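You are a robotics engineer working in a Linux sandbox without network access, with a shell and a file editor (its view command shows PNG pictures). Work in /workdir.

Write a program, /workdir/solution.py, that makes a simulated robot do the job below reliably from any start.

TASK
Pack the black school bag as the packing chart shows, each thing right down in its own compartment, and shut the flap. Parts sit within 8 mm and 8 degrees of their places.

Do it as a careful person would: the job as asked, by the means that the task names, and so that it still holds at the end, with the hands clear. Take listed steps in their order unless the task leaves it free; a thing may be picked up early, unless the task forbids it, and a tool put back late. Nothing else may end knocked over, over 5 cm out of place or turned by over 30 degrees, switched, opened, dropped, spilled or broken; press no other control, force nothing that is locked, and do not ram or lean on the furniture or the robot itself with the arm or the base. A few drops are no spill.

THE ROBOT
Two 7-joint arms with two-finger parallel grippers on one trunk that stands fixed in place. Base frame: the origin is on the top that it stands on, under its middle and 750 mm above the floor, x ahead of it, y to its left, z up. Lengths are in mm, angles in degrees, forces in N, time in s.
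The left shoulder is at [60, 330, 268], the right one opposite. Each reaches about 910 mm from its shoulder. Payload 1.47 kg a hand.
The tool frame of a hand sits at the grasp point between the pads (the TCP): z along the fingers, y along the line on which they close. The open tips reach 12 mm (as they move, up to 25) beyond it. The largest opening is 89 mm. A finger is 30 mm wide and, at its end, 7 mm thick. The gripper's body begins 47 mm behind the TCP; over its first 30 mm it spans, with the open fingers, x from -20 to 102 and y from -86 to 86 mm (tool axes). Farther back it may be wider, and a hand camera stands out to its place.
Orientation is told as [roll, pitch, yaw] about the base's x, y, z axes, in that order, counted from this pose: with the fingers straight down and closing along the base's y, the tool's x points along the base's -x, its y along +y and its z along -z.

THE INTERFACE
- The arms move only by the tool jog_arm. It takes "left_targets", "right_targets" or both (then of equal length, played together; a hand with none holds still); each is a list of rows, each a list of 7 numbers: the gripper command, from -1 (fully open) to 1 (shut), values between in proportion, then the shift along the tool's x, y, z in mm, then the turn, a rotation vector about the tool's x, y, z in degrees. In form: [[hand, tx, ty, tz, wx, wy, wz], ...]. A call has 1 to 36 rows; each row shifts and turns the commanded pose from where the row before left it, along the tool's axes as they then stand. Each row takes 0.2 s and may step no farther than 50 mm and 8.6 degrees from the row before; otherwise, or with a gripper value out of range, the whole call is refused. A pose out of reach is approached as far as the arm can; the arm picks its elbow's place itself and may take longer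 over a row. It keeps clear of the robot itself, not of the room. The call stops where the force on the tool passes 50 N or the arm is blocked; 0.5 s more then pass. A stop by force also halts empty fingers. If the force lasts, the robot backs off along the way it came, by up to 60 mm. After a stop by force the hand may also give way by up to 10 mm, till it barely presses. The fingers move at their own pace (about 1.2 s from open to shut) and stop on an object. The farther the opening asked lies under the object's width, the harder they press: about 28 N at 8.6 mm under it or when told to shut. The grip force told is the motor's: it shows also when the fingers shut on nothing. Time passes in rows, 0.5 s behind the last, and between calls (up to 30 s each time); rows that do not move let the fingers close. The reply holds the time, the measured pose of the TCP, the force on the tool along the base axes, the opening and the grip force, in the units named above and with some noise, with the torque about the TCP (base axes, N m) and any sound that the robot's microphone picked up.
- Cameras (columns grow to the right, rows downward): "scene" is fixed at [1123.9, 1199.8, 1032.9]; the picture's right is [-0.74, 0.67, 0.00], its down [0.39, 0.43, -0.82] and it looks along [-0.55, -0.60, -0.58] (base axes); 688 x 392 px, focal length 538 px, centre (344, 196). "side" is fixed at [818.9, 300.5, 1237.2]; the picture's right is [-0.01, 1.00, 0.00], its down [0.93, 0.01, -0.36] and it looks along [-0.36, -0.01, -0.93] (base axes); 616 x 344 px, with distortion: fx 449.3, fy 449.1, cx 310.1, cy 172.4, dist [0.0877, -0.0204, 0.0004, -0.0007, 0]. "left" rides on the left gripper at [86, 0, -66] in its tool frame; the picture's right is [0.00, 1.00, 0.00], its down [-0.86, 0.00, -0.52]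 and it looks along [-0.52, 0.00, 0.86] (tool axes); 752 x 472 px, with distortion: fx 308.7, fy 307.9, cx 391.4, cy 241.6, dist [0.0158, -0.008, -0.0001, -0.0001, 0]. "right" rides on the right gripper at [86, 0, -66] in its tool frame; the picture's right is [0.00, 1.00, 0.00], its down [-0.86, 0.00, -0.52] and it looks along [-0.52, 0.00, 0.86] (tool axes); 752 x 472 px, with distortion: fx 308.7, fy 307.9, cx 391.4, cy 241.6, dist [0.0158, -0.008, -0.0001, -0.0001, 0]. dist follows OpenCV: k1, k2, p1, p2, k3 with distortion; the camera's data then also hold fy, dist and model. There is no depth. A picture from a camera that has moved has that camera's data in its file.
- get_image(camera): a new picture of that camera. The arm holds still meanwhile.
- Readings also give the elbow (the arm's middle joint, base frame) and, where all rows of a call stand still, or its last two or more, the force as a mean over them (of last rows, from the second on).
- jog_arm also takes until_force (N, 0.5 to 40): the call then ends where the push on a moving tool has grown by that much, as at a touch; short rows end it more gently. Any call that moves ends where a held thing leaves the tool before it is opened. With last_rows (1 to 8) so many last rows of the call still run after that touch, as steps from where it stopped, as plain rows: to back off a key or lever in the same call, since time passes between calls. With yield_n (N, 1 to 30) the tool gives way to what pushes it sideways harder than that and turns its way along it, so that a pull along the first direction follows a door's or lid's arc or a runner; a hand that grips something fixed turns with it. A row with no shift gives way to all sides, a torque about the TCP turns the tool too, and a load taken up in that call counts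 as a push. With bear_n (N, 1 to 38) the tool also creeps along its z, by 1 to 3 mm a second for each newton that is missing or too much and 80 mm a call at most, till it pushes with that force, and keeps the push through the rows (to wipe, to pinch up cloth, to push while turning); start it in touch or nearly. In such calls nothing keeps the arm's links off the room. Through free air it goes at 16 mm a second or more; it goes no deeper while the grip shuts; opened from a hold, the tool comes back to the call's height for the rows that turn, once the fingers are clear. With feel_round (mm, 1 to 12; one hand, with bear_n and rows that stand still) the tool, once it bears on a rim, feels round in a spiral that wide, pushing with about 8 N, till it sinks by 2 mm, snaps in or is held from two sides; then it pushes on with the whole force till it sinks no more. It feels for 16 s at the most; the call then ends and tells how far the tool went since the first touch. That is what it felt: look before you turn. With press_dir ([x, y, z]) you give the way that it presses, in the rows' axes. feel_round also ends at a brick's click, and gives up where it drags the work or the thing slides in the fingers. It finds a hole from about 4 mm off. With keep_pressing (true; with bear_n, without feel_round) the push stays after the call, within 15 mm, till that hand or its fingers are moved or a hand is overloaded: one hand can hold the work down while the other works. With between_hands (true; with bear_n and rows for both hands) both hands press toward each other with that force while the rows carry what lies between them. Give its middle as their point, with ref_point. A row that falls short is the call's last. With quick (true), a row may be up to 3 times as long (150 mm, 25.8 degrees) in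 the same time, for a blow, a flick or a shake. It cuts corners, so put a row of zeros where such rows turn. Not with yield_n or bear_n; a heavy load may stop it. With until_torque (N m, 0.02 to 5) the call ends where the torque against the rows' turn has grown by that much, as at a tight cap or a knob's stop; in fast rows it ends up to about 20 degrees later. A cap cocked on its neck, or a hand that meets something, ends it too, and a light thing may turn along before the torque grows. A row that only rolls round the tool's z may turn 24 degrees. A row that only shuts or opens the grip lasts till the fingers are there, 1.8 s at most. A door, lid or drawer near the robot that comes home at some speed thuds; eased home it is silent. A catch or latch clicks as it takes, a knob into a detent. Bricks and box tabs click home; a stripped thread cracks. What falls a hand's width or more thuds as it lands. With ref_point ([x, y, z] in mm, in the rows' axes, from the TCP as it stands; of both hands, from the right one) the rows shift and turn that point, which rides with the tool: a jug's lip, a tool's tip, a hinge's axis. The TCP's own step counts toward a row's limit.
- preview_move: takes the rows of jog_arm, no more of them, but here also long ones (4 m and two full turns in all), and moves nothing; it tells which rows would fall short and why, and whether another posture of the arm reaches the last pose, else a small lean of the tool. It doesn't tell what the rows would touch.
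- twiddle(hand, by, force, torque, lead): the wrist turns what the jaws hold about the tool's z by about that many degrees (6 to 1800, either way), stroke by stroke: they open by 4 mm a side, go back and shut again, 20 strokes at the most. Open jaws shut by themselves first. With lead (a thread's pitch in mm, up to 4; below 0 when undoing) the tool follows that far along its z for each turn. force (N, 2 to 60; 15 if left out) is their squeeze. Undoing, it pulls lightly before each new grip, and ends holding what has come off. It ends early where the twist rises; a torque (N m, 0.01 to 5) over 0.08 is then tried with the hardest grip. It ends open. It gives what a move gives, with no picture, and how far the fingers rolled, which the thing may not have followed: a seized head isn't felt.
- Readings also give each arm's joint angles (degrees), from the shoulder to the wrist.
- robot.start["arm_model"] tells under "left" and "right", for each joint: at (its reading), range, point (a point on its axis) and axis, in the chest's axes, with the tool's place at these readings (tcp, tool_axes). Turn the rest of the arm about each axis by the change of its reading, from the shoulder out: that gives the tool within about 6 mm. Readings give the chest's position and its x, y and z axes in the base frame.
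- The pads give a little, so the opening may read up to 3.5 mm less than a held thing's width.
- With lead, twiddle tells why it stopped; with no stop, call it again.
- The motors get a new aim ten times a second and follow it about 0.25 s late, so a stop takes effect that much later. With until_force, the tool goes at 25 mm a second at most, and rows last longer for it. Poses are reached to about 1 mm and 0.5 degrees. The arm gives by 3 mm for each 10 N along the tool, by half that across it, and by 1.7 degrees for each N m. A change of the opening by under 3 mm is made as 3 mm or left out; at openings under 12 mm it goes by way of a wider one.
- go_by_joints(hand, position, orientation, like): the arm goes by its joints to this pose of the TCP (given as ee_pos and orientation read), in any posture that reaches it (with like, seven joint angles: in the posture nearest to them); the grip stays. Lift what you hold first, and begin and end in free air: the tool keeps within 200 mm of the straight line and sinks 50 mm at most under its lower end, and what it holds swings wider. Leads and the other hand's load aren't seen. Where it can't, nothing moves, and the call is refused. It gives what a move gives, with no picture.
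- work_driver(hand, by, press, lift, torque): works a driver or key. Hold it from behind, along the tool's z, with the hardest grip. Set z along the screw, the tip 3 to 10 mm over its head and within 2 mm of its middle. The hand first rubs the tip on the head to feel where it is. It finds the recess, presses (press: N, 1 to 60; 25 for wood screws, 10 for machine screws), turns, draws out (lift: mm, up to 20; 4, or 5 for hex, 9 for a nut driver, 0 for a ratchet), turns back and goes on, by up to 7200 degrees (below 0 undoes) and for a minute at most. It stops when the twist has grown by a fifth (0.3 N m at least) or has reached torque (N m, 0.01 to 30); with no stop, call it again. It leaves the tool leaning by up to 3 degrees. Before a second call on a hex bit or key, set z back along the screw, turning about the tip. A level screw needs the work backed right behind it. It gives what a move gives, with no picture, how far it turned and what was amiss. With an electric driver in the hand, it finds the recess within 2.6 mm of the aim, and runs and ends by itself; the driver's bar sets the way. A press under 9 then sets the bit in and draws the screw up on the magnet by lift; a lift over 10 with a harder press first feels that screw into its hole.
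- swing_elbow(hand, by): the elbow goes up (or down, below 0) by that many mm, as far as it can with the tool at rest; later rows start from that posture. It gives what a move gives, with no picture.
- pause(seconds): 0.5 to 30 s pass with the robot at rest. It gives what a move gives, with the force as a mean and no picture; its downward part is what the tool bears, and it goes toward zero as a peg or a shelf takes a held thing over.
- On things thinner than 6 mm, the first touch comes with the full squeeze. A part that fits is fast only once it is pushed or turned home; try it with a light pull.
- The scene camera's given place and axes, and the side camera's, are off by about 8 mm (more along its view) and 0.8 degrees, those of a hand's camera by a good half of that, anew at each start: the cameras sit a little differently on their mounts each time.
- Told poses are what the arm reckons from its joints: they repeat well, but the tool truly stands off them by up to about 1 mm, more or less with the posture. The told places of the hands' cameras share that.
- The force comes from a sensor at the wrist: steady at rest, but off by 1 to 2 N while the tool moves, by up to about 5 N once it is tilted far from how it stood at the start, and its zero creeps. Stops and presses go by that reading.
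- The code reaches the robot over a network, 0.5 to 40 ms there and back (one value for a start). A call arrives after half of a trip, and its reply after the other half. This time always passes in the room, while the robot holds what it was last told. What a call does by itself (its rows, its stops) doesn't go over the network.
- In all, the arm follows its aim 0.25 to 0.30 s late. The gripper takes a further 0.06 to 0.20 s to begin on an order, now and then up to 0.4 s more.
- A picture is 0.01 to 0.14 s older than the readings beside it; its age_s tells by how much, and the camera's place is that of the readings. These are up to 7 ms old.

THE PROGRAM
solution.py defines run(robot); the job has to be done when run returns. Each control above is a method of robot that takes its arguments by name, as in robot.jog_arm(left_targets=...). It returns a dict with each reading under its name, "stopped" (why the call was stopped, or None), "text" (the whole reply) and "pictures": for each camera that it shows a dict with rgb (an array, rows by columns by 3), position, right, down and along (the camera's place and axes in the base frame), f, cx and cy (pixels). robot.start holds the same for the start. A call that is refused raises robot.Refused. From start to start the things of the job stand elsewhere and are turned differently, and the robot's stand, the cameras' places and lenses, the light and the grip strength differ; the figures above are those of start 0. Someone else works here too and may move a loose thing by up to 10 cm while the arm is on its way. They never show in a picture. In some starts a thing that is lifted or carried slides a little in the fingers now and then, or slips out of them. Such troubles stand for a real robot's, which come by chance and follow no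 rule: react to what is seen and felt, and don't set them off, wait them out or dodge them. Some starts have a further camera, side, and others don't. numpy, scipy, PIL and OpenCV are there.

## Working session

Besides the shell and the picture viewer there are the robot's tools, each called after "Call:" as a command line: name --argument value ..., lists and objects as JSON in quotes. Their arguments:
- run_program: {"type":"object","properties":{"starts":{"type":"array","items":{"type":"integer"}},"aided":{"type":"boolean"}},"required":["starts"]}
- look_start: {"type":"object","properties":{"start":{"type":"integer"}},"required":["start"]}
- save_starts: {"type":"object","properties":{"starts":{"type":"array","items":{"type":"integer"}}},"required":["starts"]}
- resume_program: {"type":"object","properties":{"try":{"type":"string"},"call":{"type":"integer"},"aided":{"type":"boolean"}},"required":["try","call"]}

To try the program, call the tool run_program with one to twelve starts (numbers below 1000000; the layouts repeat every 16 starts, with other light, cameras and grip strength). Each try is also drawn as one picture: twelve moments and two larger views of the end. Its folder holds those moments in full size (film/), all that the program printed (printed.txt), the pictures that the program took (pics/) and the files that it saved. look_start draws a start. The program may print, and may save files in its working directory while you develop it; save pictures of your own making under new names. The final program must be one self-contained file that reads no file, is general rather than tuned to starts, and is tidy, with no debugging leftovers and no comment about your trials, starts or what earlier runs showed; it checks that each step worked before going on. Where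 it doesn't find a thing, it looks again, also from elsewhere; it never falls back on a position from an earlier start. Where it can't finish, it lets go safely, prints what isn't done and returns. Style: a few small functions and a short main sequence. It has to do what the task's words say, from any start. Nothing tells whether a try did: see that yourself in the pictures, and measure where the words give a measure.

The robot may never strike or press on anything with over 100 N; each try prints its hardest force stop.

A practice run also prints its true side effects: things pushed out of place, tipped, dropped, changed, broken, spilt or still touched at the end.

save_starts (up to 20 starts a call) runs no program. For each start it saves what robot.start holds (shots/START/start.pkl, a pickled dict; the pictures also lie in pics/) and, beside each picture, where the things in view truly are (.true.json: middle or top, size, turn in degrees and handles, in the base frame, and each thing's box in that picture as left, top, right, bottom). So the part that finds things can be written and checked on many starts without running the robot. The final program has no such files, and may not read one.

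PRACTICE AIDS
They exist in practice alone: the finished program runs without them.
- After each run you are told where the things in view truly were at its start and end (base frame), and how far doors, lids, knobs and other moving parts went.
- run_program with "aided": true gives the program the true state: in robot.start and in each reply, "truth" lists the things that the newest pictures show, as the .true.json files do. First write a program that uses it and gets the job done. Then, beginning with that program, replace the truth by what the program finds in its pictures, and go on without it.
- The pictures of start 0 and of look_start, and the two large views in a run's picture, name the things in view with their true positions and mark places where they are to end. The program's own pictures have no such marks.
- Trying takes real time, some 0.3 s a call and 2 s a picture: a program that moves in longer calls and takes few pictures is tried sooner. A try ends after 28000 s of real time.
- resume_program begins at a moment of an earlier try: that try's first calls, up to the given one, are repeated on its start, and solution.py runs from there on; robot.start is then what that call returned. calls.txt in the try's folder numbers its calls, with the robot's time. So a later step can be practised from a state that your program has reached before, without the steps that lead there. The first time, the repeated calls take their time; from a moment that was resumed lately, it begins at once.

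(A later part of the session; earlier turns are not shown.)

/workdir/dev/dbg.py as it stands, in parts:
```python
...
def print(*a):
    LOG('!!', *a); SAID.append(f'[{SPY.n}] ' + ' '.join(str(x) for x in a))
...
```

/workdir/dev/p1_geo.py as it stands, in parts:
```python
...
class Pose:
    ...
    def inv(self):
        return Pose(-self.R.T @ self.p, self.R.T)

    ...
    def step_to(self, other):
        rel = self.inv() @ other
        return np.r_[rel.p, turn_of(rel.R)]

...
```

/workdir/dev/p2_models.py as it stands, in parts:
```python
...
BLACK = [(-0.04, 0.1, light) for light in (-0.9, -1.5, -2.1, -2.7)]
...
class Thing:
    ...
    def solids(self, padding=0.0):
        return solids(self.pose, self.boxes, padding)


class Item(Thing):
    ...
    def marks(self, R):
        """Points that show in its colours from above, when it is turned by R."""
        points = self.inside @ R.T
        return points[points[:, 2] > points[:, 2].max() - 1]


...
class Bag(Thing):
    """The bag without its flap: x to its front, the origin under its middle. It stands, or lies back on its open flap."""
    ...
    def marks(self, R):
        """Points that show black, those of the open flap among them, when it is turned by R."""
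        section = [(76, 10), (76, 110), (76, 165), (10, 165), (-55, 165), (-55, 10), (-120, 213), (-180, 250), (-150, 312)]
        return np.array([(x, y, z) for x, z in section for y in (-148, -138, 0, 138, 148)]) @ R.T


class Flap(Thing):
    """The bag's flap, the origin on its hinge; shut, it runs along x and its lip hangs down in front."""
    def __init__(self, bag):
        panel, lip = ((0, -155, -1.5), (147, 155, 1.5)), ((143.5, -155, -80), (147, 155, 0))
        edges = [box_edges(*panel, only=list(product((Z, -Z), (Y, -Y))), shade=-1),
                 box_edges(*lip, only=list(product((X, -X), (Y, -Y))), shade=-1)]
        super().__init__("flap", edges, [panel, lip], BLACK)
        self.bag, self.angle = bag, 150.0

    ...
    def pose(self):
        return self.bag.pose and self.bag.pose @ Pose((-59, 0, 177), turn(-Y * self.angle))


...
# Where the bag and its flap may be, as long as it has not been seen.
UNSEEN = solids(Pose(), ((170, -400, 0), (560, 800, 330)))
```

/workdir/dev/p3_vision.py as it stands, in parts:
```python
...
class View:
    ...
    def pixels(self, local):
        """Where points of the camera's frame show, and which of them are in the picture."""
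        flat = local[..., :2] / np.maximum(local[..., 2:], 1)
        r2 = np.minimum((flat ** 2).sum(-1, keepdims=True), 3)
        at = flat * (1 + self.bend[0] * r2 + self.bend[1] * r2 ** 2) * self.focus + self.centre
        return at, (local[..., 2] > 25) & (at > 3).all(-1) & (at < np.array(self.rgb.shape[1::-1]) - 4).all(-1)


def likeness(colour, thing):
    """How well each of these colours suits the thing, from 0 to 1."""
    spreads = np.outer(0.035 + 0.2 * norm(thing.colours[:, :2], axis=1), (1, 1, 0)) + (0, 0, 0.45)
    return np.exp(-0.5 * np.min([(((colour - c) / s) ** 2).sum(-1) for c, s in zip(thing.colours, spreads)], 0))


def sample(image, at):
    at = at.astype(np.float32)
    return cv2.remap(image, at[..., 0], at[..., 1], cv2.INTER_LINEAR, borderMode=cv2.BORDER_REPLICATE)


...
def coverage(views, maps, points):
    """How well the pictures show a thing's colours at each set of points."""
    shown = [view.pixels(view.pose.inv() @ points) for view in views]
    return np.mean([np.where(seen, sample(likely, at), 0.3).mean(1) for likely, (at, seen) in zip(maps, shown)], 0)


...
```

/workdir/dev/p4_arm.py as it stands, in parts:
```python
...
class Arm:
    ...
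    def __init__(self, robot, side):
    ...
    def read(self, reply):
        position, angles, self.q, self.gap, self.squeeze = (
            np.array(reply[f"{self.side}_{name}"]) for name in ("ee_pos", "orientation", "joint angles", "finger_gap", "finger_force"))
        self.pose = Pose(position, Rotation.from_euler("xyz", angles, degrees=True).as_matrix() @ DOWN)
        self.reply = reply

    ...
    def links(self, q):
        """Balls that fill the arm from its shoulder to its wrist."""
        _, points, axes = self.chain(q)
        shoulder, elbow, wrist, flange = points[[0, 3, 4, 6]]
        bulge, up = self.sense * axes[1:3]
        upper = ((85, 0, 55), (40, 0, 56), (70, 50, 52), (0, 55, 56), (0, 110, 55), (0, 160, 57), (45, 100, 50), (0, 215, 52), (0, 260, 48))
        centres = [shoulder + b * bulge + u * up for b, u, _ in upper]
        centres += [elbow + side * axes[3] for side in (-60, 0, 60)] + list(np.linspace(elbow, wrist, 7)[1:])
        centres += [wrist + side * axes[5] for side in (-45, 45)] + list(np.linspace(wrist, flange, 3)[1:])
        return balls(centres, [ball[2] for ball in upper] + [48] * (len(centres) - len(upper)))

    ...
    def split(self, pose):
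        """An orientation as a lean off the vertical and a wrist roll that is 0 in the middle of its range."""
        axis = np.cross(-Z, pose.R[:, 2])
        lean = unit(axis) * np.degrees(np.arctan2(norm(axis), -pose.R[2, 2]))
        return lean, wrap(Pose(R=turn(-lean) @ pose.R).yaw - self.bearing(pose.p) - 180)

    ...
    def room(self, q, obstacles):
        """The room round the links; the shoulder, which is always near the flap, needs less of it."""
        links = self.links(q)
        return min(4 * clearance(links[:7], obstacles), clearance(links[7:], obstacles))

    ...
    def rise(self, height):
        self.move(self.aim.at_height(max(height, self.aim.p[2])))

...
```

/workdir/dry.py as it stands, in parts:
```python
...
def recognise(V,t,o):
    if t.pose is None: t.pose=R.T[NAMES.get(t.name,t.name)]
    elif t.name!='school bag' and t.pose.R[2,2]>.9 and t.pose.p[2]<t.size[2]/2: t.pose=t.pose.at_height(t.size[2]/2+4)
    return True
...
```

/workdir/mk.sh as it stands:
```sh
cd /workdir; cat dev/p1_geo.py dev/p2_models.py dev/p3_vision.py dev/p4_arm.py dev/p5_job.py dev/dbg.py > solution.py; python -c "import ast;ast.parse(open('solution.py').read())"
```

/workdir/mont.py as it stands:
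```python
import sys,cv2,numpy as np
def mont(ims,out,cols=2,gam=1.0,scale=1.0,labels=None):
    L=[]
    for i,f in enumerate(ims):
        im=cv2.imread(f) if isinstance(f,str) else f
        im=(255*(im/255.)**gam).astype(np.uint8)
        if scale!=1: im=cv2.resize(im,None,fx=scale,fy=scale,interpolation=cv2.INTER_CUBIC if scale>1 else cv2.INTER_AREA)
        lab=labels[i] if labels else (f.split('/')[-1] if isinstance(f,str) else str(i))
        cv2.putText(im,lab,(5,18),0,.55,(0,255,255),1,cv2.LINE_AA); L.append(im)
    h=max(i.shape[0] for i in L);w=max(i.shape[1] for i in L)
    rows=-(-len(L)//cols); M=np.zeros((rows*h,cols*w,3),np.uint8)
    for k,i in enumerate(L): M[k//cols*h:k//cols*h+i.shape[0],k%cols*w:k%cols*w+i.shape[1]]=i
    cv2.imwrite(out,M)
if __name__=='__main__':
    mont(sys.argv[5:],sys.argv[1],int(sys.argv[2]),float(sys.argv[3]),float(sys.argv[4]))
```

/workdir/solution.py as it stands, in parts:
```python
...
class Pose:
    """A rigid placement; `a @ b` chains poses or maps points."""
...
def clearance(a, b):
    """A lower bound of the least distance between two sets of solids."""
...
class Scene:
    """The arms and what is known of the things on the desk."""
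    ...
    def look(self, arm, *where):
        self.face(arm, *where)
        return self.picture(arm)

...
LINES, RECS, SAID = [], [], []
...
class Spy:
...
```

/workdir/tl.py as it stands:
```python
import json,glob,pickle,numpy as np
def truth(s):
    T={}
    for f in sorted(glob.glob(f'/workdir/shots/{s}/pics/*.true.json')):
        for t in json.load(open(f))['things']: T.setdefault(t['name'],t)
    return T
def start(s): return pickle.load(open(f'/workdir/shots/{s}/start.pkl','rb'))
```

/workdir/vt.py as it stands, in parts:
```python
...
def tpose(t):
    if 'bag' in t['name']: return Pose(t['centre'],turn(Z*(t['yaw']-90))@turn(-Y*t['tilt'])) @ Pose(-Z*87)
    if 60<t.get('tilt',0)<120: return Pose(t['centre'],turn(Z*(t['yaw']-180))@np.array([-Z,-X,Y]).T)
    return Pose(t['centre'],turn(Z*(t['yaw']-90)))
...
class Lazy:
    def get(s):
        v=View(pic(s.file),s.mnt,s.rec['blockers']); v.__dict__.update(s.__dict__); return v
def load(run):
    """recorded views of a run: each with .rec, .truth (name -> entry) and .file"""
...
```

View /workdir/v/a.png

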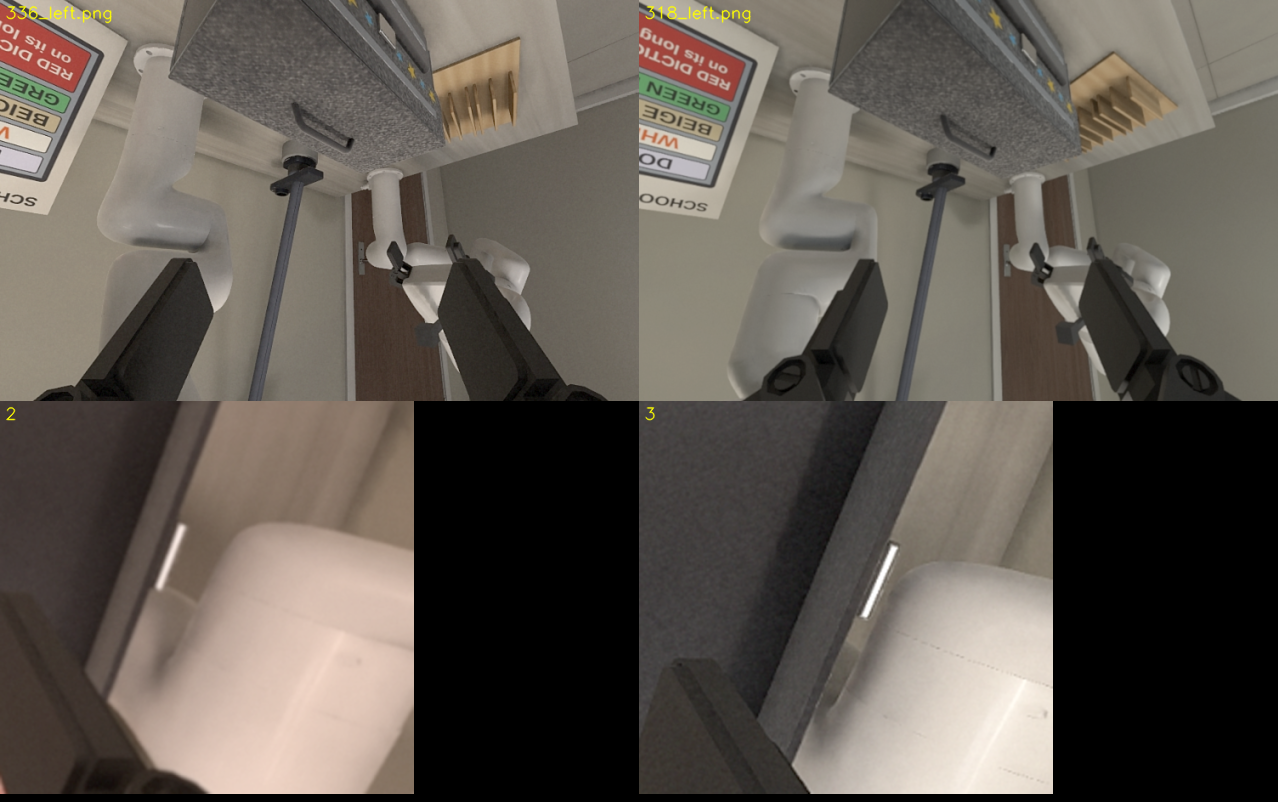

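```bash
cd /workdir && cat > le4.py <<'E'
exec(open('/workdir/le3.py').read().split("if __name__=='__main__':\n  for")[0])
from scipy.optimize import minimize
def dist(F,B,h,d):
    boxes=[((0,-155,-1.5),(147,155,1.5)),((143.5,-155,-80),(147,155,0)),((147,-17,-d-12),(147+h,17,-d+12))]
    P=F.inv()@np.c_[B[:,:2],np.zeros(len(B))]
    return np.array([norm(P-np.clip(P,lo,hi),axis=1)-B[:,2] for lo,hi in np.array(boxes)])
B=np.array(eval(sys.argv[1]),float); h,d=map(float,sys.argv[2:4])
for s,q,touch,F,tag in D:
    c=dist(F,B,h,d); k=np.unravel_index(c.argmin(),c.shape)
    if touch or c.min()<4: print(s,q,'TOUCH' if touch else '     ',tag,round(c.min()),*k)
E
OMP_NUM_THREADS=1 python le4.py "((85,0,55),(40,0,55),(85,40,55),(80,78,57),(45,115,56),(0,55,52),(0,110,52),(0,160,56))" 12 62
```

```text
4 [-10.   0. -10.]       exp -3 0 0
4 [-19.  14.  -1.] TOUCH exp -5 0 0
4 [-19.  -0.  -1.] TOUCH exp -4 0 0
4 [-31.   0. -14.] TOUCH exp -7 0 0
4 [-31.   0. -14.] TOUCH exp -7 0 0
4 [-22.   0. -10.]       exp 3 0 0
4 [-31.  14.  -1.]       exp -5 0 0
4 [-31.   0.  -1.] TOUCH exp -4 0 0
4 [35. 51.  1.] TOUCH exp -5 2 7
4 [-39. -25.  -1.] TOUCH exp -2 0 0
4 [-40. -45.   0.] TOUCH exp -1 0 0
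4 [-39. -60.   0.] TOUCH exp -1 0 0
5 [-14.   0.  -6.] TOUCH exp 5 0 0
5 [-26.   0. -19.] TOUCH exp -5 0 0
5 [-26.   0. -19.]       exp -5 0 0
5 [-32.  14.  -0.] TOUCH exp -5 0 0
5 [-31.   0.  -1.]       exp -5 0 0
5 [35. 52. -0.] TOUCH exp -2 1 7
5 [-38. -25.  -1.] TOUCH exp -3 0 0
5 [-40. -45.  -0.] TOUCH exp -2 0 0
5 [-39. -60.  -0.] TOUCH exp -1 0 0
1 [ -9.  31. -41.] TOUCH 5N 4 2 3
1 [-11.  36. -38.] TOUCH 37N -3 2 3
3 [  2.  48. -31.] TOUCH 21N 9 1 7
3 [ -2.  48. -32.] TOUCH 22N 6 2 3
4 [ 15.  35. -17.] TOUCH 21N 5 2 4
4 [ 14.  36. -16.] TOUCH 36N 3 2 4
```

```bash
cd /workdir && grep -h -i -E "click|thud|heard" runs/010_start*/printed.txt runs/00*/printed.txt | cut -c1-330 | head -8; cat ev2.py
```

```text
  [294] 385.3 jog_arm R [338.7, 11.0, 216.0] [-0.1, 45.0, -93.2] F[0.5, 0.6, -0.8] gap 89.0/0.1 q[120, -86, -77, 148, -79, 48, 3] {'heard': 'click'}['heard: click']
  [276] 371.6 jog_arm R [354.5, 8.5, 217.0] [1.1, 44.9, -94.6] F[0.8, -0.7, 0.0] gap 88.8/0.1 q[120, -84, -78, 147, -80, 46, 4] {'heard': 'click'}['heard: click']
  [76] 91.7 jog_arm L [405.6, 127.9, 304.2] [-0.2, -1.8, -78.6] F[0.0, 0.4, -0.1] gap 38.7/0.1 q[58, -18, -25, 121, -6, 74, 138] {'heard': 'thud'}['heard: thud']
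  [237] 257.9 jog_arm R [380.7, 231.3, 365.1] [0.2, 7.7, -77.7] F[0.7, 0.1, -0.7] gap 31.2/0.0 q[50, 39, 18, 42, -7, 95, -39] {'heard': 'thud', 'hardest press of base, trunk or arm so far': '62 N'}['heard: thud', 'hardest press of base, trunk or arm so far: 62 N']
  [437] 457.5 jog_arm R [313.2, 66.3, 387.0] [-0.3, 26.8, -78.1] F[0.1, 0.9, -1.7] gap 24.3/0.1 q[93, -20, -38, 114, 8, 64, -49] {'heard': 'thud, thud', 'hardest press of base, trunk or arm so far': '62 N'}['heard: thud, thud', 'hardest press of base, trunk or arm so far: 62 N']
  [316] 400.4 jog_arm R [355.0, 11.3, 216.0] [-0.3, -45.0, 89.0] F[-0.3, -0.2, 0.1] gap 88.8/0.2 q[16, -17, 22, 146, 71, 42, 76] {'heard': 'click'}['heard: click']
  [52] 46.6 jog_arm R [288.0, 108.9, 397.9] [-0.1, 0.3, -90.4] F[-0.4, 0.2, -0.3] gap 0.0/0.3 q[45, 5, 18, 83, -2, 92, -26] {'heard': 'click', 'stops so far': '3, the hardest at 58 N'}
  [33] 34.0 jog_arm R [359.6, 25.0, 215.5] [0.2, -58.0, 89.2] F[-0.3, 0.6, 0.1] gap 88.8/0.1 q[76, -16, -38, 147, 82, 34, 58] {'heard': 'click'}['heard: click']
exec(open('/workdir/ev.py').read())
import tl
for s in list(range(32))+[34,50,66,82]:
    v=view(f'shots/{s}/pics/000_left.png',Mount()); bag=Bag(); flap=Flap(bag); t0=time.time()
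    ok=recognise([v],bag,[bag,flap]); T=tpose(tl.truth(s)['school bag'])
    print(s,ok,round(bag.merit,2),ok and T.step_to(bag.pose).round(1),round(time.time()-t0,1))
```

```bash
cd /workdir && cat > dev/e6.py <<'E'

def run(robot):
    global SPY
    SPY = Spy(robot); LINES.clear(); RECS.clear()
    sc = Scene(SPY)
    for arm in (sc.left, sc.right): arm.rise(420)
    try:
        for az in (-80, 80, 0): sc.look(sc.left, np.array([370, 200, 100]), az, 88, 440)
        sc.look(sc.right, np.array([350, 200, 100]), -90, 58, 470)
    finally:
        for r in RECS: r['mount'] = (r['mount'].step, r['mount'].information)
        pickle.dump(RECS, open('recs.pkl', 'wb')); open('log.txt', 'w').write('\n'.join(LINES) + '\n')
E
python - <<'E'
s=open('/workdir/dev/p2_models.py').read()
s=s.replace("UNSEEN = solids(Pose(), ((170, -400, 0), (560, 800, 330)))","UNSEEN = solids(Pose(), ((135, -150, 0), (560, 800, 330)))")
s=s.replace('''super().__init__("flap", edges, [panel, lip], BLACK)''','''super().__init__("flap", edges, [panel, lip, ((147, -17, -74), (165, 17, -50))], BLACK)''')
open('/workdir/dev/p2_models.py','w').write(s)
s=open('/workdir/dev/p4_arm.py').read()
s=s.replace("upper = ((85, 0, 55), (40, 0, 56), (70, 50, 52), (0, 55, 56), (0, 110, 55), (0, 160, 57), (45, 100, 50), (0, 215, 52), (0, 260, 48))",
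"upper = ((85, 0, 55), (40, 0, 55), (85, 40, 55), (80, 78, 58), (45, 115, 58), (0, 55, 54), (0, 110, 54), (0, 160, 58),\n                 (0, 215, 52), (0, 260, 48))")
s=s.replace("clearance(links[:7], obstacles), clearance(links[7:], obstacles)","clearance(links[:8], obstacles), clearance(links[8:], obstacles)")
open('/workdir/dev/p4_arm.py','w').write(s)
E
sh mk.sh; cat dev/e6.py >> solution.py
```

```text
(no output)
```

Call:
run_program --starts '[0,1,2,4,5,8,9,12,18,19,23,30]' --aided true

```text
start 0: the program ran to its end; ended at 18 s after 10 calls; force stops 0; side effects: none; picture: runs/013_start0/film.png
truly, at the start (base frame, mm): school bag middle [340.0, 228.0, 87.0], turned 89.0 degrees; frosted document case middle [277.0, -102.0, 89.0], turned 91.0 degrees; white magazine middle [325.0, -101.0, 86.0], turned 91.0 degrees; beige reading book middle [373.0, -100.0, 83.0], turned 91.0 degrees; green exercise book middle [421.0, -99.0, 80.0], turned 91.0 degrees; red dictionary middle [336.0, 499.0, 54.0], turned 91.0 degrees; small pencil tin middle [469.0, -98.0, 88.0], turned 91.0 degrees; small teal flask middle [270.0, 571.0, 82.0], turned 91.0 degrees; flowered pencil case middle [416.0, 509.0, 20.0], turned -179.0 degrees; school bag flap middle [202.0, 229.0, 240.0], turned to 150.0 degrees (shut 0.0, open 150.0); school things tray middle [351.0, 514.0, 6.0], turned 91.0 degrees; book rack middle [373.0, -100.0, 28.0], turned 91.0 degrees
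truly, at the end (base frame, mm): school bag middle [340.0, 228.0, 87.0], turned 89.0 degrees; frosted document case middle [277.0, -102.0, 89.0], turned 91.0 degrees; white magazine middle [325.0, -101.0, 86.0], turned 91.0 degrees; beige reading book middle [373.0, -100.0, 83.0], turned 91.0 degrees; green exercise book middle [421.0, -99.0, 80.0], turned 91.0 degrees; red dictionary middle [336.0, 499.0, 54.0], turned 91.0 degrees; small pencil tin middle [469.0, -98.0, 88.0], turned 91.0 degrees; small teal flask middle [270.0, 571.0, 82.0], turned 91.0 degrees; flowered pencil case middle [416.0, 509.0, 20.0], turned -179.0 degrees; school bag flap middle [202.0, 229.0, 240.0], turned to 150.0 degrees (shut 0.0, open 150.0)
truly, parts that move: school bag flap turns from 0 (shut) to 150 (open) degrees: 150 at the start, 150 to 150 on the way, 150 at the end

start 1: the program ran to its end; ended at 18 s after 10 calls; force stops 0; side effects: none; picture: runs/013_start1/film.png
truly, at the start (base frame, mm): school bag middle [329.0, 214.0, 87.0], turned 88.0 degrees; frosted document case middle [276.0, -94.0, 89.0], turned 78.0 degrees; white magazine middle [323.0, -104.0, 86.0], turned 78.0 degrees; beige reading book middle [369.0, -114.0, 83.0], turned 78.0 degrees; green exercise book middle [416.0, -124.0, 80.0], turned 78.0 degrees; red dictionary middle [361.0, 490.0, 54.0], turned 93.0 degrees; small pencil tin middle [463.0, -134.0, 88.0], turned 78.0 degrees; small teal flask middle [292.0, 559.0, 82.0], turned 93.0 degrees; flowered pencil case middle [441.0, 503.0, 20.0], turned -177.0 degrees; school bag flap middle [191.0, 219.0, 240.0], turned to 150.0 degrees (shut 0.0, open 150.0); book rack middle [369.0, -114.0, 28.0],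 turned 78.0 degrees
truly, at the end (base frame, mm): school bag middle [329.0, 214.0, 87.0], turned 88.0 degrees; frosted document case middle [276.0, -94.0, 89.0], turned 78.0 degrees; white magazine middle [323.0, -104.0, 86.0], turned 78.0 degrees; beige reading book middle [369.0, -114.0, 83.0], turned 78.0 degrees; green exercise book middle [416.0, -124.0, 80.0], turned 78.0 degrees; red dictionary middle [361.0, 490.0, 54.0], turned 93.0 degrees; small pencil tin middle [463.0, -134.0, 88.0], turned 78.0 degrees; small teal flask middle [292.0, 559.0, 82.0], turned 93.0 degrees; flowered pencil case middle [441.0, 503.0, 20.0], turned -177.0 degrees; school bag flap middle [191.0, 219.0, 240.0], turned to 150.0 degrees (shut 0.0, open 150.0)
truly, parts that move: school bag flap turns from 0 (shut) to 150 (open) degrees: 150 at the start, 150 to 150 on the way, 150 at the end

start 2: the program ran to its end; ended at 18 s after 10 calls; force stops 0; side effects: none; picture: runs/013_start2/film.png
truly, at the start (base frame, mm): school bag middle [463.0, 211.0, 97.0], turned 85.0 degrees; frosted document case middle [296.0, -112.0, 89.0], turned 74.0 degrees; white magazine middle [343.0, -125.0, 86.0], turned 74.0 degrees; beige reading book middle [389.0, -138.0, 83.0], turned 74.0 degrees; green exercise book middle [435.0, -151.0, 80.0], turned 74.0 degrees; red dictionary middle [407.0, 500.0, 54.0], turned 87.0 degrees; small pencil tin middle [481.0, -163.0, 88.0], turned 74.0 degrees; small teal flask middle [347.0, 577.0, 82.0], turned 87.0 degrees; flowered pencil case middle [488.0, 505.0, 20.0], turned 177.0 degrees; school bag flap middle [265.0, 228.0, 41.0], turned to 149.9 degrees (shut 0.0, open 150.0); book rack middle [389.0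, -138.0, 28.0], turned 74.0 degrees; school things tray middle [423.0, 515.0, 6.0], turned 87.0 degrees
truly, at the end (base frame, mm): school bag middle [463.0, 211.0, 97.0], turned 85.0 degrees; frosted document case middle [296.0, -112.0, 89.0], turned 74.0 degrees; white magazine middle [343.0, -125.0, 86.0], turned 74.0 degrees; beige reading book middle [389.0, -138.0, 83.0], turned 74.0 degrees; green exercise book middle [435.0, -151.0, 80.0], turned 74.0 degrees; red dictionary middle [407.0, 500.0, 54.0], turned 87.0 degrees; small pencil tin middle [481.0, -163.0, 88.0], turned 74.0 degrees; small teal flask middle [347.0, 577.0, 82.0], turned 87.0 degrees; flowered pencil case middle [488.0, 505.0, 20.0], turned 177.0 degrees; school bag flap middle [265.0, 228.0, 41.0], turned to 149.9 degrees (shut 0.0, open 150.0)
truly, parts that move: school bag flap turns from 0 (shut) to 150 (open) degrees: 149.9 at the start, 149.9 to 149.9 on the way, 149.9 at the end

start 4: the program ran to its end; ended at 18 s after 10 calls; force stops 0; side effects: none; picture: runs/013_start4/film.png
truly, at the start (base frame, mm): school bag middle [306.0, 202.0, 87.0], turned 78.0 degrees; frosted document case middle [274.0, -124.0, 89.0], turned 85.0 degrees; white magazine middle [322.0, -128.0, 86.0], turned 85.0 degrees; beige reading book middle [370.0, -132.0, 83.0], turned 85.0 degrees; green exercise book middle [418.0, -136.0, 80.0], turned 85.0 degrees; red dictionary middle [360.0, 500.0, 54.0], turned 90.0 degrees; small pencil tin middle [465.0, -139.0, 88.0], turned 85.0 degrees; small teal flask middle [295.0, 573.0, 82.0], turned 90.0 degrees; flowered pencil case middle [440.0, 509.0, 20.0], turned 180.0 degrees; school bag flap middle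 [171.0, 231.0, 240.0], turned to 150.0 degrees (shut 0.0, open 150.0); book rack middle [370.0, -132.0, 28.0], turned 85.0 degrees
truly, at the end (base frame, mm): school bag middle [306.0, 202.0, 87.0], turned 78.0 degrees; frosted document case middle [274.0, -124.0, 89.0], turned 85.0 degrees; white magazine middle [322.0, -128.0, 86.0], turned 85.0 degrees; beige reading book middle [370.0, -132.0, 83.0], turned 85.0 degrees; green exercise book middle [418.0, -136.0, 80.0], turned 85.0 degrees; red dictionary middle [360.0, 500.0, 54.0], turned 90.0 degrees; small pencil tin middle [465.0, -139.0, 88.0], turned 85.0 degrees; small teal flask middle [295.0, 573.0, 82.0], turned 90.0 degrees; flowered pencil case middle [440.0, 509.0, 20.0], turned 180.0 degrees; school bag flap middle [171.0, 231.0, 240.0], turned to 150.0 degrees (shut 0.0, open 150.0)
truly, parts that move: school bag flap turns from 0 (shut) to 150 (open) degrees: 150 at the start, 150 to 150 on the way, 150 at the end

start 5: the program ran to its end; ended at 19 s after 10 calls; force stops 0; side effects: none; picture: runs/013_start5/film.png
truly, at the start (base frame, mm): school bag middle [338.0, 192.0, 87.0], turned 102.0 degrees; frosted document case middle [283.0, -139.0, 89.0], turned 89.0 degrees; white magazine middle [331.0, -139.0, 86.0], turned 89.0 degrees; beige reading book middle [379.0, -139.0, 83.0], turned 89.0 degrees; green exercise book middle [427.0, -140.0, 80.0], turned 89.0 degrees; red dictionary middle [359.0, 487.0, 54.0], turned 89.0 degrees; small pencil tin middle [475.0, -140.0, 88.0], turned 89.0 degrees; small teal flask middle [295.0, 562.0, 82.0], turned 89.0 degrees; flowered pencil case middle [439.0, 495.0, 20.0], turned 179.0 degrees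; school bag flap middle [203.0, 164.0, 240.0], turned to 150.0 degrees (shut 0.0, open 150.0); school things tray middle [374.0, 502.0, 6.0], turned 89.0 degrees; book rack middle [379.0, -139.0, 28.0], turned 89.0 degrees
truly, at the end (base frame, mm): school bag middle [336.0, 188.0, 87.0], turned 103.0 degrees; frosted document case middle [283.0, -139.0, 89.0], turned 89.0 degrees; white magazine middle [331.0, -139.0, 86.0], turned 89.0 degrees; beige reading book middle [379.0, -139.0, 83.0], turned 89.0 degrees; green exercise book middle [427.0, -140.0, 80.0], turned 89.0 degrees; red dictionary middle [359.0, 487.0, 54.0], turned 89.0 degrees; small pencil tin middle [475.0, -140.0, 88.0], turned 89.0 degrees; small teal flask middle [295.0, 562.0, 82.0], turned 89.0 degrees; flowered pencil case middle [439.0, 495.0, 20.0], turned 179.0 degrees; school bag flap middle [202.0, 156.0, 240.0], turned to 150.0 degrees (shut 0.0, open 150.0)
truly, parts that move: school bag flap turns from 0 (shut) to 150 (open) degrees: 150 at the start, 150 to 150 on the way, 150 at the end

start 8: the program ran to its end; ended at 18 s after 10 calls; force stops 0; side effects: none; picture: runs/013_start8/film.png
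truly, at the start (base frame, mm): school bag middle [341.0, 187.0, 87.0], turned 91.0 degrees; frosted document case middle [253.0, -129.0, 89.0], turned 81.0 degrees; white magazine middle [300.0, -137.0, 86.0], turned 81.0 degrees; beige reading book middle [347.0, -144.0, 83.0], turned 81.0 degrees; green exercise book middle [395.0, -152.0, 80.0], turned 81.0 degrees; red dictionary middle [357.0, 500.0, 54.0], turned 88.0 degrees; small pencil tin middle [442.0, -160.0, 88.0], turned 81.0 degrees; small teal flask middle [294.0, 575.0, 82.0], turned 88.0 degrees; flowered pencil case middle [437.0, 506.0, 20.0], turned 178.0 degrees; school bag flap middle [203.0, 185.0, 240.0], turned to 150.0 degrees (shut 0.0, open 150.0); book rack middle [347.0, -144.0, 28.0], turned 81.0 degrees; school things tray middle [372.0, 514.0, 6.0], turned 88.0 degrees
truly, at the end (base frame, mm): school bag middle [341.0, 187.0, 87.0], turned 91.0 degrees; frosted document case middle [253.0, -129.0, 89.0], turned 81.0 degrees; white magazine middle [300.0, -137.0, 86.0], turned 81.0 degrees; beige reading book middle [347.0, -144.0, 83.0], turned 81.0 degrees; green exercise book middle [395.0, -152.0, 80.0], turned 81.0 degrees; red dictionary middle [357.0, 500.0, 54.0], turned 88.0 degrees; small pencil tin middle [442.0, -160.0, 88.0], turned 81.0 degrees; small teal flask middle [294.0, 575.0, 82.0], turned 88.0 degrees; flowered pencil case middle [437.0, 506.0, 20.0], turned 178.0 degrees; school bag flap middle [203.0, 185.0, 240.0], turned to 150.0 degrees (shut 0.0, open 150.0)
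truly, parts that move: school bag flap turns from 0 (shut) to 150 (open) degrees: 150 at the start, 150 to 150 on the way, 150 at the end

start 9: the program ran to its end; ended at 24 s after 10 calls; force stops 0; side effects: none; picture: runs/013_start9/film.png
truly, at the start (base frame, mm): school bag middle [332.0, 223.0, 87.0], turned 84.0 degrees; frosted document case middle [284.0, -132.0, 89.0], turned 99.0 degrees; white magazine middle [332.0, -125.0, 86.0], turned 99.0 degrees; beige reading book middle [379.0, -118.0, 83.0], turned 99.0 degrees; green exercise book middle [427.0, -111.0, 80.0], turned 99.0 degrees; red dictionary middle [350.0, 507.0, 54.0], turned 88.0 degrees; small pencil tin middle [474.0, -103.0, 88.0], turned 99.0 degrees; small teal flask middle [287.0, 582.0, 82.0], turned 88.0 degrees; flowered pencil case middle [430.0, 513.0, 20.0], turned 178.0 degrees; school things tray middle [365.0, 521.0, 6.0], turned 88.0 degrees; book rack middle [379.0, -118.0, 28.0], turned 99.0 degrees; school bag flap middle [194.0, 237.0, 240.0], turned to 150.0 degrees (shut 0.0, open 150.0)
truly, at the end (base frame, mm): school bag middle [332.0, 223.0, 87.0], turned 84.0 degrees; frosted document case middle [284.0, -132.0, 89.0], turned 99.0 degrees; white magazine middle [332.0, -125.0, 86.0], turned 99.0 degrees; beige reading book middle [379.0, -118.0, 83.0], turned 99.0 degrees; green exercise book middle [427.0, -111.0, 80.0], turned 99.0 degrees; red dictionary middle [350.0, 507.0, 54.0], turned 88.0 degrees; small pencil tin middle [474.0, -103.0, 88.0], turned 99.0 degrees; small teal flask middle [287.0, 582.0, 82.0], turned 88.0 degrees; flowered pencil case middle [430.0, 513.0, 20.0], turned 178.0 degrees; school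 bag flap middle [194.0, 237.0, 240.0], turned to 150.0 degrees (shut 0.0, open 150.0)
truly, parts that move: school bag flap turns from 0 (shut) to 150 (open) degrees: 150 at the start, 150 to 150 on the way, 150 at the end

start 12: the program ran to its end; ended at 19 s after 10 calls; force stops 0; side effects: none; picture: runs/013_start12/film.png
truly, at the start (base frame, mm): school bag middle [351.0, 198.0, 87.0], turned 103.0 degrees; frosted document case middle [278.0, -123.0, 89.0], turned 80.0 degrees; white magazine middle [325.0, -131.0, 86.0], turned 80.0 degrees; beige reading book middle [372.0, -139.0, 83.0], turned 80.0 degrees; green exercise book middle [419.0, -148.0, 80.0], turned 80.0 degrees; red dictionary middle [360.0, 506.0, 54.0], turned 94.0 degrees; small pencil tin middle [467.0, -156.0, 88.0], turned 80.0 degrees; small teal flask middle [290.0, 574.0, 82.0], turned 94.0 degrees; flowered pencil case middle [439.0, 520.0, 20.0], turned -176.0 degrees; school bag flap middle [217.0, 165.0, 240.0], turned to 150.0 degrees (shut 0.0, open 150.0); book rack middle [372.0, -139.0, 28.0], turned 80.0 degrees; school things tray middle [374.0, 522.0, 6.0], turned 94.0 degrees
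truly, at the end (base frame, mm): school bag middle [351.0, 198.0, 87.0], turned 103.0 degrees; frosted document case middle [278.0, -123.0, 89.0], turned 80.0 degrees; white magazine middle [325.0, -131.0, 86.0], turned 80.0 degrees; beige reading book middle [372.0, -139.0, 83.0], turned 80.0 degrees; green exercise book middle [419.0, -148.0, 80.0], turned 80.0 degrees; red dictionary middle [360.0, 506.0, 54.0], turned 94.0 degrees; small pencil tin middle [467.0, -156.0, 88.0], turned 80.0 degrees; small teal flask middle [290.0, 574.0, 82.0], turned 94.0 degrees; flowered pencil case middle [439.0, 520.0, 20.0], turned -176.0 degrees; school bag flap middle [217.0, 165.0, 240.0], turned to 150.0 degrees (shut 0.0, open 150.0)
truly, parts that move: school bag flap turns from 0 (shut) to 150 (open) degrees: 150 at the start, 150 to 150 on the way, 150 at the end

start 18: the program ran to its end; ended at 18 s after 10 calls; force stops 0; side effects: none; picture: runs/013_start18/film.png
truly, at the start (base frame, mm): school bag middle [463.0, 211.0, 97.0], turned 85.0 degrees; frosted document case middle [296.0, -112.0, 89.0], turned 74.0 degrees; white magazine middle [343.0, -125.0, 86.0], turned 74.0 degrees; beige reading book middle [389.0, -138.0, 83.0], turned 74.0 degrees; green exercise book middle [435.0, -151.0, 80.0], turned 74.0 degrees; red dictionary middle [407.0, 500.0, 54.0], turned 87.0 degrees; small pencil tin middle [481.0, -163.0, 88.0], turned 74.0 degrees; small teal flask middle [347.0, 577.0, 82.0], turned 87.0 degrees; flowered pencil case middle [488.0, 505.0, 20.0], turned 177.0 degrees; school bag flap middle [265.0, 228.0, 41.0], turned to 149.9 degrees (shut 0.0, open 150.0); book rack middle [389.0, -138.0, 28.0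], turned 74.0 degrees
truly, at the end (base frame, mm): school bag middle [463.0, 211.0, 97.0], turned 85.0 degrees; frosted document case middle [296.0, -112.0, 89.0], turned 74.0 degrees; white magazine middle [343.0, -125.0, 86.0], turned 74.0 degrees; beige reading book middle [389.0, -138.0, 83.0], turned 74.0 degrees; green exercise book middle [435.0, -151.0, 80.0], turned 74.0 degrees; red dictionary middle [407.0, 500.0, 54.0], turned 87.0 degrees; small pencil tin middle [481.0, -163.0, 88.0], turned 74.0 degrees; small teal flask middle [347.0, 577.0, 82.0], turned 87.0 degrees; flowered pencil case middle [488.0, 505.0, 20.0], turned 177.0 degrees; school bag flap middle [265.0, 228.0, 41.0], turned to 149.9 degrees (shut 0.0, open 150.0)
truly, parts that move: school bag flap turns from 0 (shut) to 150 (open) degrees: 149.9 at the start, 149.9 to 149.9 on the way, 149.9 at the end

start 19: the program ran to its end; ended at 20 s after 12 calls; force stops 0; side effects: none; picture: runs/013_start19/film.png
truly, at the start (base frame, mm): school bag middle [349.0, 210.0, 87.0], turned 85.0 degrees; frosted document case middle [284.0, -143.0, 89.0], turned 99.0 degrees; white magazine middle [331.0, -136.0, 86.0], turned 99.0 degrees; beige reading book middle [379.0, -128.0, 83.0], turned 99.0 degrees; green exercise book middle [426.0, -121.0, 80.0], turned 99.0 degrees; red dictionary middle [338.0, 507.0, 54.0], turned 97.0 degrees; small pencil tin middle [473.0, -113.0, 88.0], turned 99.0 degrees; small teal flask middle [265.0, 572.0, 82.0], turned 97.0 degrees; flowered pencil case middle [417.0, 525.0, 20.0], turned -173.0 degrees; school bag flap middle [211.0, 222.0, 240.0], turned to 150.0 degrees (shut 0.0, open 150.0); book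 rack middle [379.0, -128.0, 28.0], turned 99.0 degrees
truly, at the end (base frame, mm): school bag middle [349.0, 210.0, 87.0], turned 85.0 degrees; frosted document case middle [284.0, -143.0, 89.0], turned 99.0 degrees; white magazine middle [331.0, -136.0, 86.0], turned 99.0 degrees; beige reading book middle [379.0, -128.0, 83.0], turned 99.0 degrees; green exercise book middle [426.0, -121.0, 80.0], turned 99.0 degrees; red dictionary middle [338.0, 507.0, 54.0], turned 97.0 degrees; small pencil tin middle [473.0, -113.0, 88.0], turned 99.0 degrees; small teal flask middle [265.0, 572.0, 82.0], turned 97.0 degrees; flowered pencil case middle [417.0, 525.0, 20.0], turned -173.0 degrees; school bag flap middle [211.0, 222.0, 240.0], turned to 150.0 degrees (shut 0.0, open 150.0)
truly, parts that move: school bag flap turns from 0 (shut) to 150 (open) degrees: 150 at the start, 150 to 150 on the way, 150 at the end

start 23: the program ran to its end; ended at 18 s after 10 calls; force stops 0; side effects: none; picture: runs/013_start23/film.png
truly, at the start (base frame, mm): school bag middle [336.0, 214.0, 87.0], turned 89.0 degrees; frosted document case middle [276.0, -139.0, 89.0], turned 103.0 degrees; white magazine middle [323.0, -129.0, 86.0], turned 103.0 degrees; beige reading book middle [370.0, -118.0, 83.0], turned 103.0 degrees; green exercise book middle [417.0, -108.0, 80.0], turned 103.0 degrees; red dictionary middle [357.0, 490.0, 54.0], turned 94.0 degrees; small pencil tin middle [464.0, -97.0, 88.0], turned 103.0 degrees; small teal flask middle [288.0, 559.0, 82.0], turned 94.0 degrees; flowered pencil case middle [436.0, 504.0, 20.0], turned -176.0 degrees; school bag flap middle [198.0, 217.0, 240.0], turned to 150.0 degrees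 (shut 0.0, open 150.0); book rack middle [370.0, -118.0, 28.0], turned 103.0 degrees; school things tray middle [371.0, 506.0, 6.0], turned 94.0 degrees
truly, at the end (base frame, mm): school bag middle [336.0, 214.0, 87.0], turned 89.0 degrees; frosted document case middle [276.0, -139.0, 89.0], turned 103.0 degrees; white magazine middle [323.0, -129.0, 86.0], turned 103.0 degrees; beige reading book middle [370.0, -118.0, 83.0], turned 103.0 degrees; green exercise book middle [417.0, -108.0, 80.0], turned 103.0 degrees; red dictionary middle [357.0, 490.0, 54.0], turned 94.0 degrees; small pencil tin middle [464.0, -97.0, 88.0], turned 103.0 degrees; small teal flask middle [288.0, 559.0, 82.0], turned 94.0 degrees; flowered pencil case middle [436.0, 504.0, 20.0], turned -176.0 degrees; school bag flap middle [198.0, 217.0, 240.0], turned to 150.0 degrees (shut 0.0, open 150.0)
truly, parts that move: school bag flap turns from 0 (shut) to 150 (open) degrees: 150 at the start, 150 to 150 on the way, 150 at the end

start 30: the program ran to its end; ended at 19 s after 10 calls; force stops 0; side effects: none; picture: runs/013_start30/film.png
truly, at the start (base frame, mm): school bag middle [359.0, 199.0, 87.0], turned 103.0 degrees; frosted document case middle [278.0, -139.0, 89.0], turned 90.0 degrees; white magazine middle [326.0, -139.0, 86.0], turned 90.0 degrees; beige reading book middle [374.0, -139.0, 83.0], turned 90.0 degrees; green exercise book middle [422.0, -140.0, 80.0], turned 90.0 degrees; red dictionary middle [347.0, 509.0, 54.0], turned 86.0 degrees; small pencil tin middle [470.0, -140.0, 88.0], turned 90.0 degrees; small teal flask middle [287.0, 586.0, 82.0], turned 86.0 degrees; flowered pencil case middle [427.0, 512.0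, 20.0], turned 176.0 degrees; school bag flap middle [225.0, 167.0, 240.0], turned to 150.0 degrees (shut 0.0, open 150.0); book rack middle [374.0, -139.0, 28.0], turned 90.0 degrees; school things tray middle [363.0, 523.0, 6.0], turned 86.0 degrees
truly, at the end (base frame, mm): school bag middle [359.0, 199.0, 87.0], turned 103.0 degrees; frosted document case middle [278.0, -139.0, 89.0], turned 90.0 degrees; white magazine middle [326.0, -139.0, 86.0], turned 90.0 degrees; beige reading book middle [374.0, -139.0, 83.0], turned 90.0 degrees; green exercise book middle [422.0, -140.0, 80.0], turned 90.0 degrees; red dictionary middle [347.0, 509.0, 54.0], turned 86.0 degrees; small pencil tin middle [470.0, -140.0, 88.0], turned 90.0 degrees; small teal flask middle [287.0, 586.0, 82.0], turned 86.0 degrees; flowered pencil case middle [427.0, 512.0, 20.0], turned 176.0 degrees; school bag flap middle [225.0, 167.0, 240.0], turned to 150.0 degrees (shut 0.0, open 150.0)
truly, parts that move: school bag flap turns from 0 (shut) to 150 (open) degrees: 150 at the start, 150 to 150 on the way, 150 at the end
```

```bash
cd /workdir && cut -c1-200 runs/013_start5/log.txt; python -c "
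import tl;print(tl.start(5)['left_ee_pos'],tl.start(5)['left_joint angles'])"; cat > ev3.py <<'E'
exec(open('/workdir/vt.py').read())
for run in sorted(glob.glob('runs/013_*')):
    out=[]
    for L in load(run[5:]):
        v=L.get(); bag=Bag(); flap=Flap(bag); t0=time.time(); T=tpose(v.truth['school bag'])
        ok=recognise([v],bag,[bag,flap]); d=ok and T.step_to(bag.pose).round(0)
        maps=[likeness(v.colour,bag).astype(np.float32)]
        out.append(f"{bag.merit:.2f} {d[[0,1,5]] if ok else '-'} c{coverage([v],maps,T.p+bag.marks(T.R)[None])[0]:.2f}")
    print(run[9:],*out,sep=' | ')
E
OMP_NUM_THREADS=1 python ev3.py
```

```text
  [1] 1.2 jog_ L [448.4, 288.9, 418.8] [0.0, 0.0, 0.0] F[0.0, 0.6, -0.3] gap 88.8 q[6, -14, 0, 100, 0, 94, -174] 
  [2] 2.4 jog_ R [550.0, -330.9, 419.6] [0.1, -0.1, -0.1] F[0.4, -0.2, -0.3] gap 88.8 q[114, -27, -89, 77, -28, 102, -160] 
  [3] 5.1 go_b L [361.6, 245.2, 450.2] [-0.2, 18.1, 99.9] F[0.5, 0.1, 0.3] gap 88.8 q[3, -32, -1, 112, 17, 96, -76] 
     T school bag -> [336.0, 188.0, 87.0] 103.0 0 
     T school bag flap -> [202.0, 157.0, 240.0] None None 150.0
  [5] 9.8 go_b L [362.0, 155.1, 450.4] [-0.1, 18.0, -99.8] F[0.0, 0.4, -0.3] gap 88.8 q[39, -14, 2, 94, -16, 108, 118] ['the left upper arm leant on something, up to 9 N']
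  [7] 12.3 go_b L [324.5, 200.3, 450.3] [0.2, 17.9, 180.0] F[0.6, -0.2, 0.0] gap 88.8 q[33, -43, 0, 121, -9, 87, 33] ['the left upper arm leant on something, up to 6 N']
  [9] 19.0 go_b R [350.2, 48.3, 451.9] [-0.2, -12.1, 89.9] F[0.2, 0.6, -0.8] gap 88.8 q[55, -4, -6, 88, 7, 87, 139] 
[448.8, 289.0, 332.9] [6.0, -17.0, 0.0, 117.2, 0.0, 79.9, -174.0]
start0 | 0.30 - c0.37 | 0.30 - c0.40 | 0.30 - c0.52 | 0.30 - c0.41
start1 | 0.64 [ 8. -7. -0.] c0.56 | 0.30 - c0.46 | 0.37 [-39.   7.  -0.] c0.62 | 0.30 - c0.50
start12 | 0.61 [-5.  0.  0.] c0.47 | 0.59 [ 5. -2.  0.] c0.55 | 0.45 [-6. 13.  0.] c0.55 | 0.64 [ 2. -2.  0.] c0.45
start18 | 0.51 [1. 4. 0.] c0.69 | 0.54 [-1. -6.  0.] c0.63 | 0.65 [-3.  0.  0.] c0.72 | 0.41 [ 1.  1. -0.] c0.48
start19 | 0.30 - c0.60 | 0.30 - c0.36 | 0.69 [2. 5. 0.] c0.66 | 0.30 - c0.39
start2 | 0.30 - c0.54 | 0.30 - c0.33 | 0.59 [-3. -2.  0.] c0.66 | 0.39 [-0.  3. -0.] c0.41
start23 | 0.30 - c0.50 | 0.30 - c0.39 | 0.30 - c0.51 | 0.30 - c0.36
start30 | 0.30 - c0.35 | 0.30 - c0.12 | 0.30 - c0.46 | 0.51 [8. 3. 1.] c0.39
start4 | 0.65 [ 7. -2. -0.] c0.64 | 0.37 [-51.   5.   0.] c0.58 | 0.30 - c0.61 | 0.30 - c0.58
start5 | 0.30 - c0.50 | 0.30 - c0.63 | 0.30 - c0.63 | 0.30 - c0.42
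start8 | 0.30 - c0.57 | 0.30 - c0.53 | 0.30 - c0.57 | 0.30 - c0.51
start9 | 0.65 [2. 1. 1.] c0.60 | 0.55 [-2. -5.  1.] c0.58 | 0.30 - c0.62 | 0.30 - c0.50
```

```bash
cd /workdir && cat > ev4.py <<'E'
exec(open('/workdir/vt.py').read())
ims=[]
for run in sorted(glob.glob('runs/013_*')):
    out=[]
    for k,L in enumerate(load(run[5:])):
        if k not in (0,3): continue
        v=L.get(); bag=Bag(); T=tpose(v.truth['school bag'])
        at,seen=v.pixels(v.pose.inv()@(T.p+bag.marks(T.R))); c=sample(v.colour,at[seen][None])[0]
        out.append(str(np.percentile(c,[15,50,85],axis=0).T.round(2).tolist()))
        if k==0:
            d=1/(1+np.exp((v.colour[...,2]+.55)/.1)); im=np.repeat((255*(1-d)).astype(np.uint8)[...,None],3,2)
            for a in at[seen]: cv2.circle(im,tuple(a.astype(int)),3,(0,0,255),-1)
            ims.append(im)
    print(run[9:],*out,sep=' | ')
mont(ims,'v/a.png',4,1,.45)
E
OMP_NUM_THREADS=1 python ev4.py
```

```text
start0 | [[-0.03, -0.0, 0.05], [-0.0, 0.06, 0.09], [-1.91, -1.04, -0.37]] | [[-0.05, -0.01, 0.01], [0.0, 0.07, 0.11], [-1.4, -0.7, 0.03]]
start1 | [[-0.06, -0.02, 0.01], [0.02, 0.07, 0.1], [-1.64, -1.08, -0.75]] | [[-0.05, -0.01, -0.0], [0.02, 0.07, 0.09], [-1.5, -1.01, -0.36]]
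start12 | [[-0.07, -0.04, 0.01], [0.03, 0.09, 0.12], [-1.3, -0.94, -0.16]] | [[-0.05, -0.02, -0.01], [0.05, 0.07, 0.12], [-1.37, -0.88, -0.52]]
start18 | [[-0.03, -0.02, -0.01], [0.07, 0.08, 0.09], [-1.18, -0.91, -0.62]] | [[-0.04, -0.01, 0.01], [0.05, 0.08, 0.1], [-1.55, -0.8, -0.41]]
start19 | [[-0.05, -0.02, 0.01], [0.04, 0.07, 0.1], [-1.67, -0.99, -0.76]] | [[-0.06, -0.01, 0.03], [-0.01, 0.06, 0.1], [-1.37, -0.93, -0.27]]
start2 | [[-0.03, -0.01, 0.01], [0.04, 0.06, 0.07], [-1.25, -0.94, -0.55]] | [[-0.03, -0.01, 0.01], [0.03, 0.06, 0.08], [-1.63, -0.8, -0.27]]
start23 | [[-0.05, -0.02, 0.02], [0.01, 0.06, 0.09], [-1.69, -0.94, -0.59]] | [[-0.02, -0.01, 0.04], [-0.01, 0.05, 0.1], [-1.56, -0.88, -0.22]]
start30 | [[-0.04, -0.01, 0.01], [-0.0, 0.03, 0.07], [-1.58, -1.03, -0.42]] | [[-0.04, -0.01, 0.01], [0.0, 0.05, 0.09], [-1.42, -0.6, -0.23]]
start4 | [[-0.07, -0.03, -0.01], [0.06, 0.09, 0.12], [-1.59, -1.06, -0.85]] | [[-0.07, -0.03, -0.0], [0.03, 0.08, 0.11], [-1.25, -1.04, -0.49]]
start5 | [[-0.06, -0.02, 0.0], [0.02, 0.06, 0.1], [-2.06, -1.14, -0.69]] | [[-0.05, -0.01, 0.02], [0.01, 0.06, 0.09], [-1.31, -0.77, -0.3]]
start8 | [[-0.06, -0.02, 0.0], [0.02, 0.07, 0.1], [-1.81, -1.0, -0.72]] | [[-0.07, -0.03, -0.0], [0.02, 0.07, 0.11], [-1.69, -0.85, -0.42]]
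start9 | [[-0.07, -0.03, -0.01], [0.02, 0.08, 0.12], [-1.53, -1.0, -0.67]] | [[-0.07, -0.03, 0.0], [0.01, 0.08, 0.11], [-1.64, -0.82, -0.28]]
```

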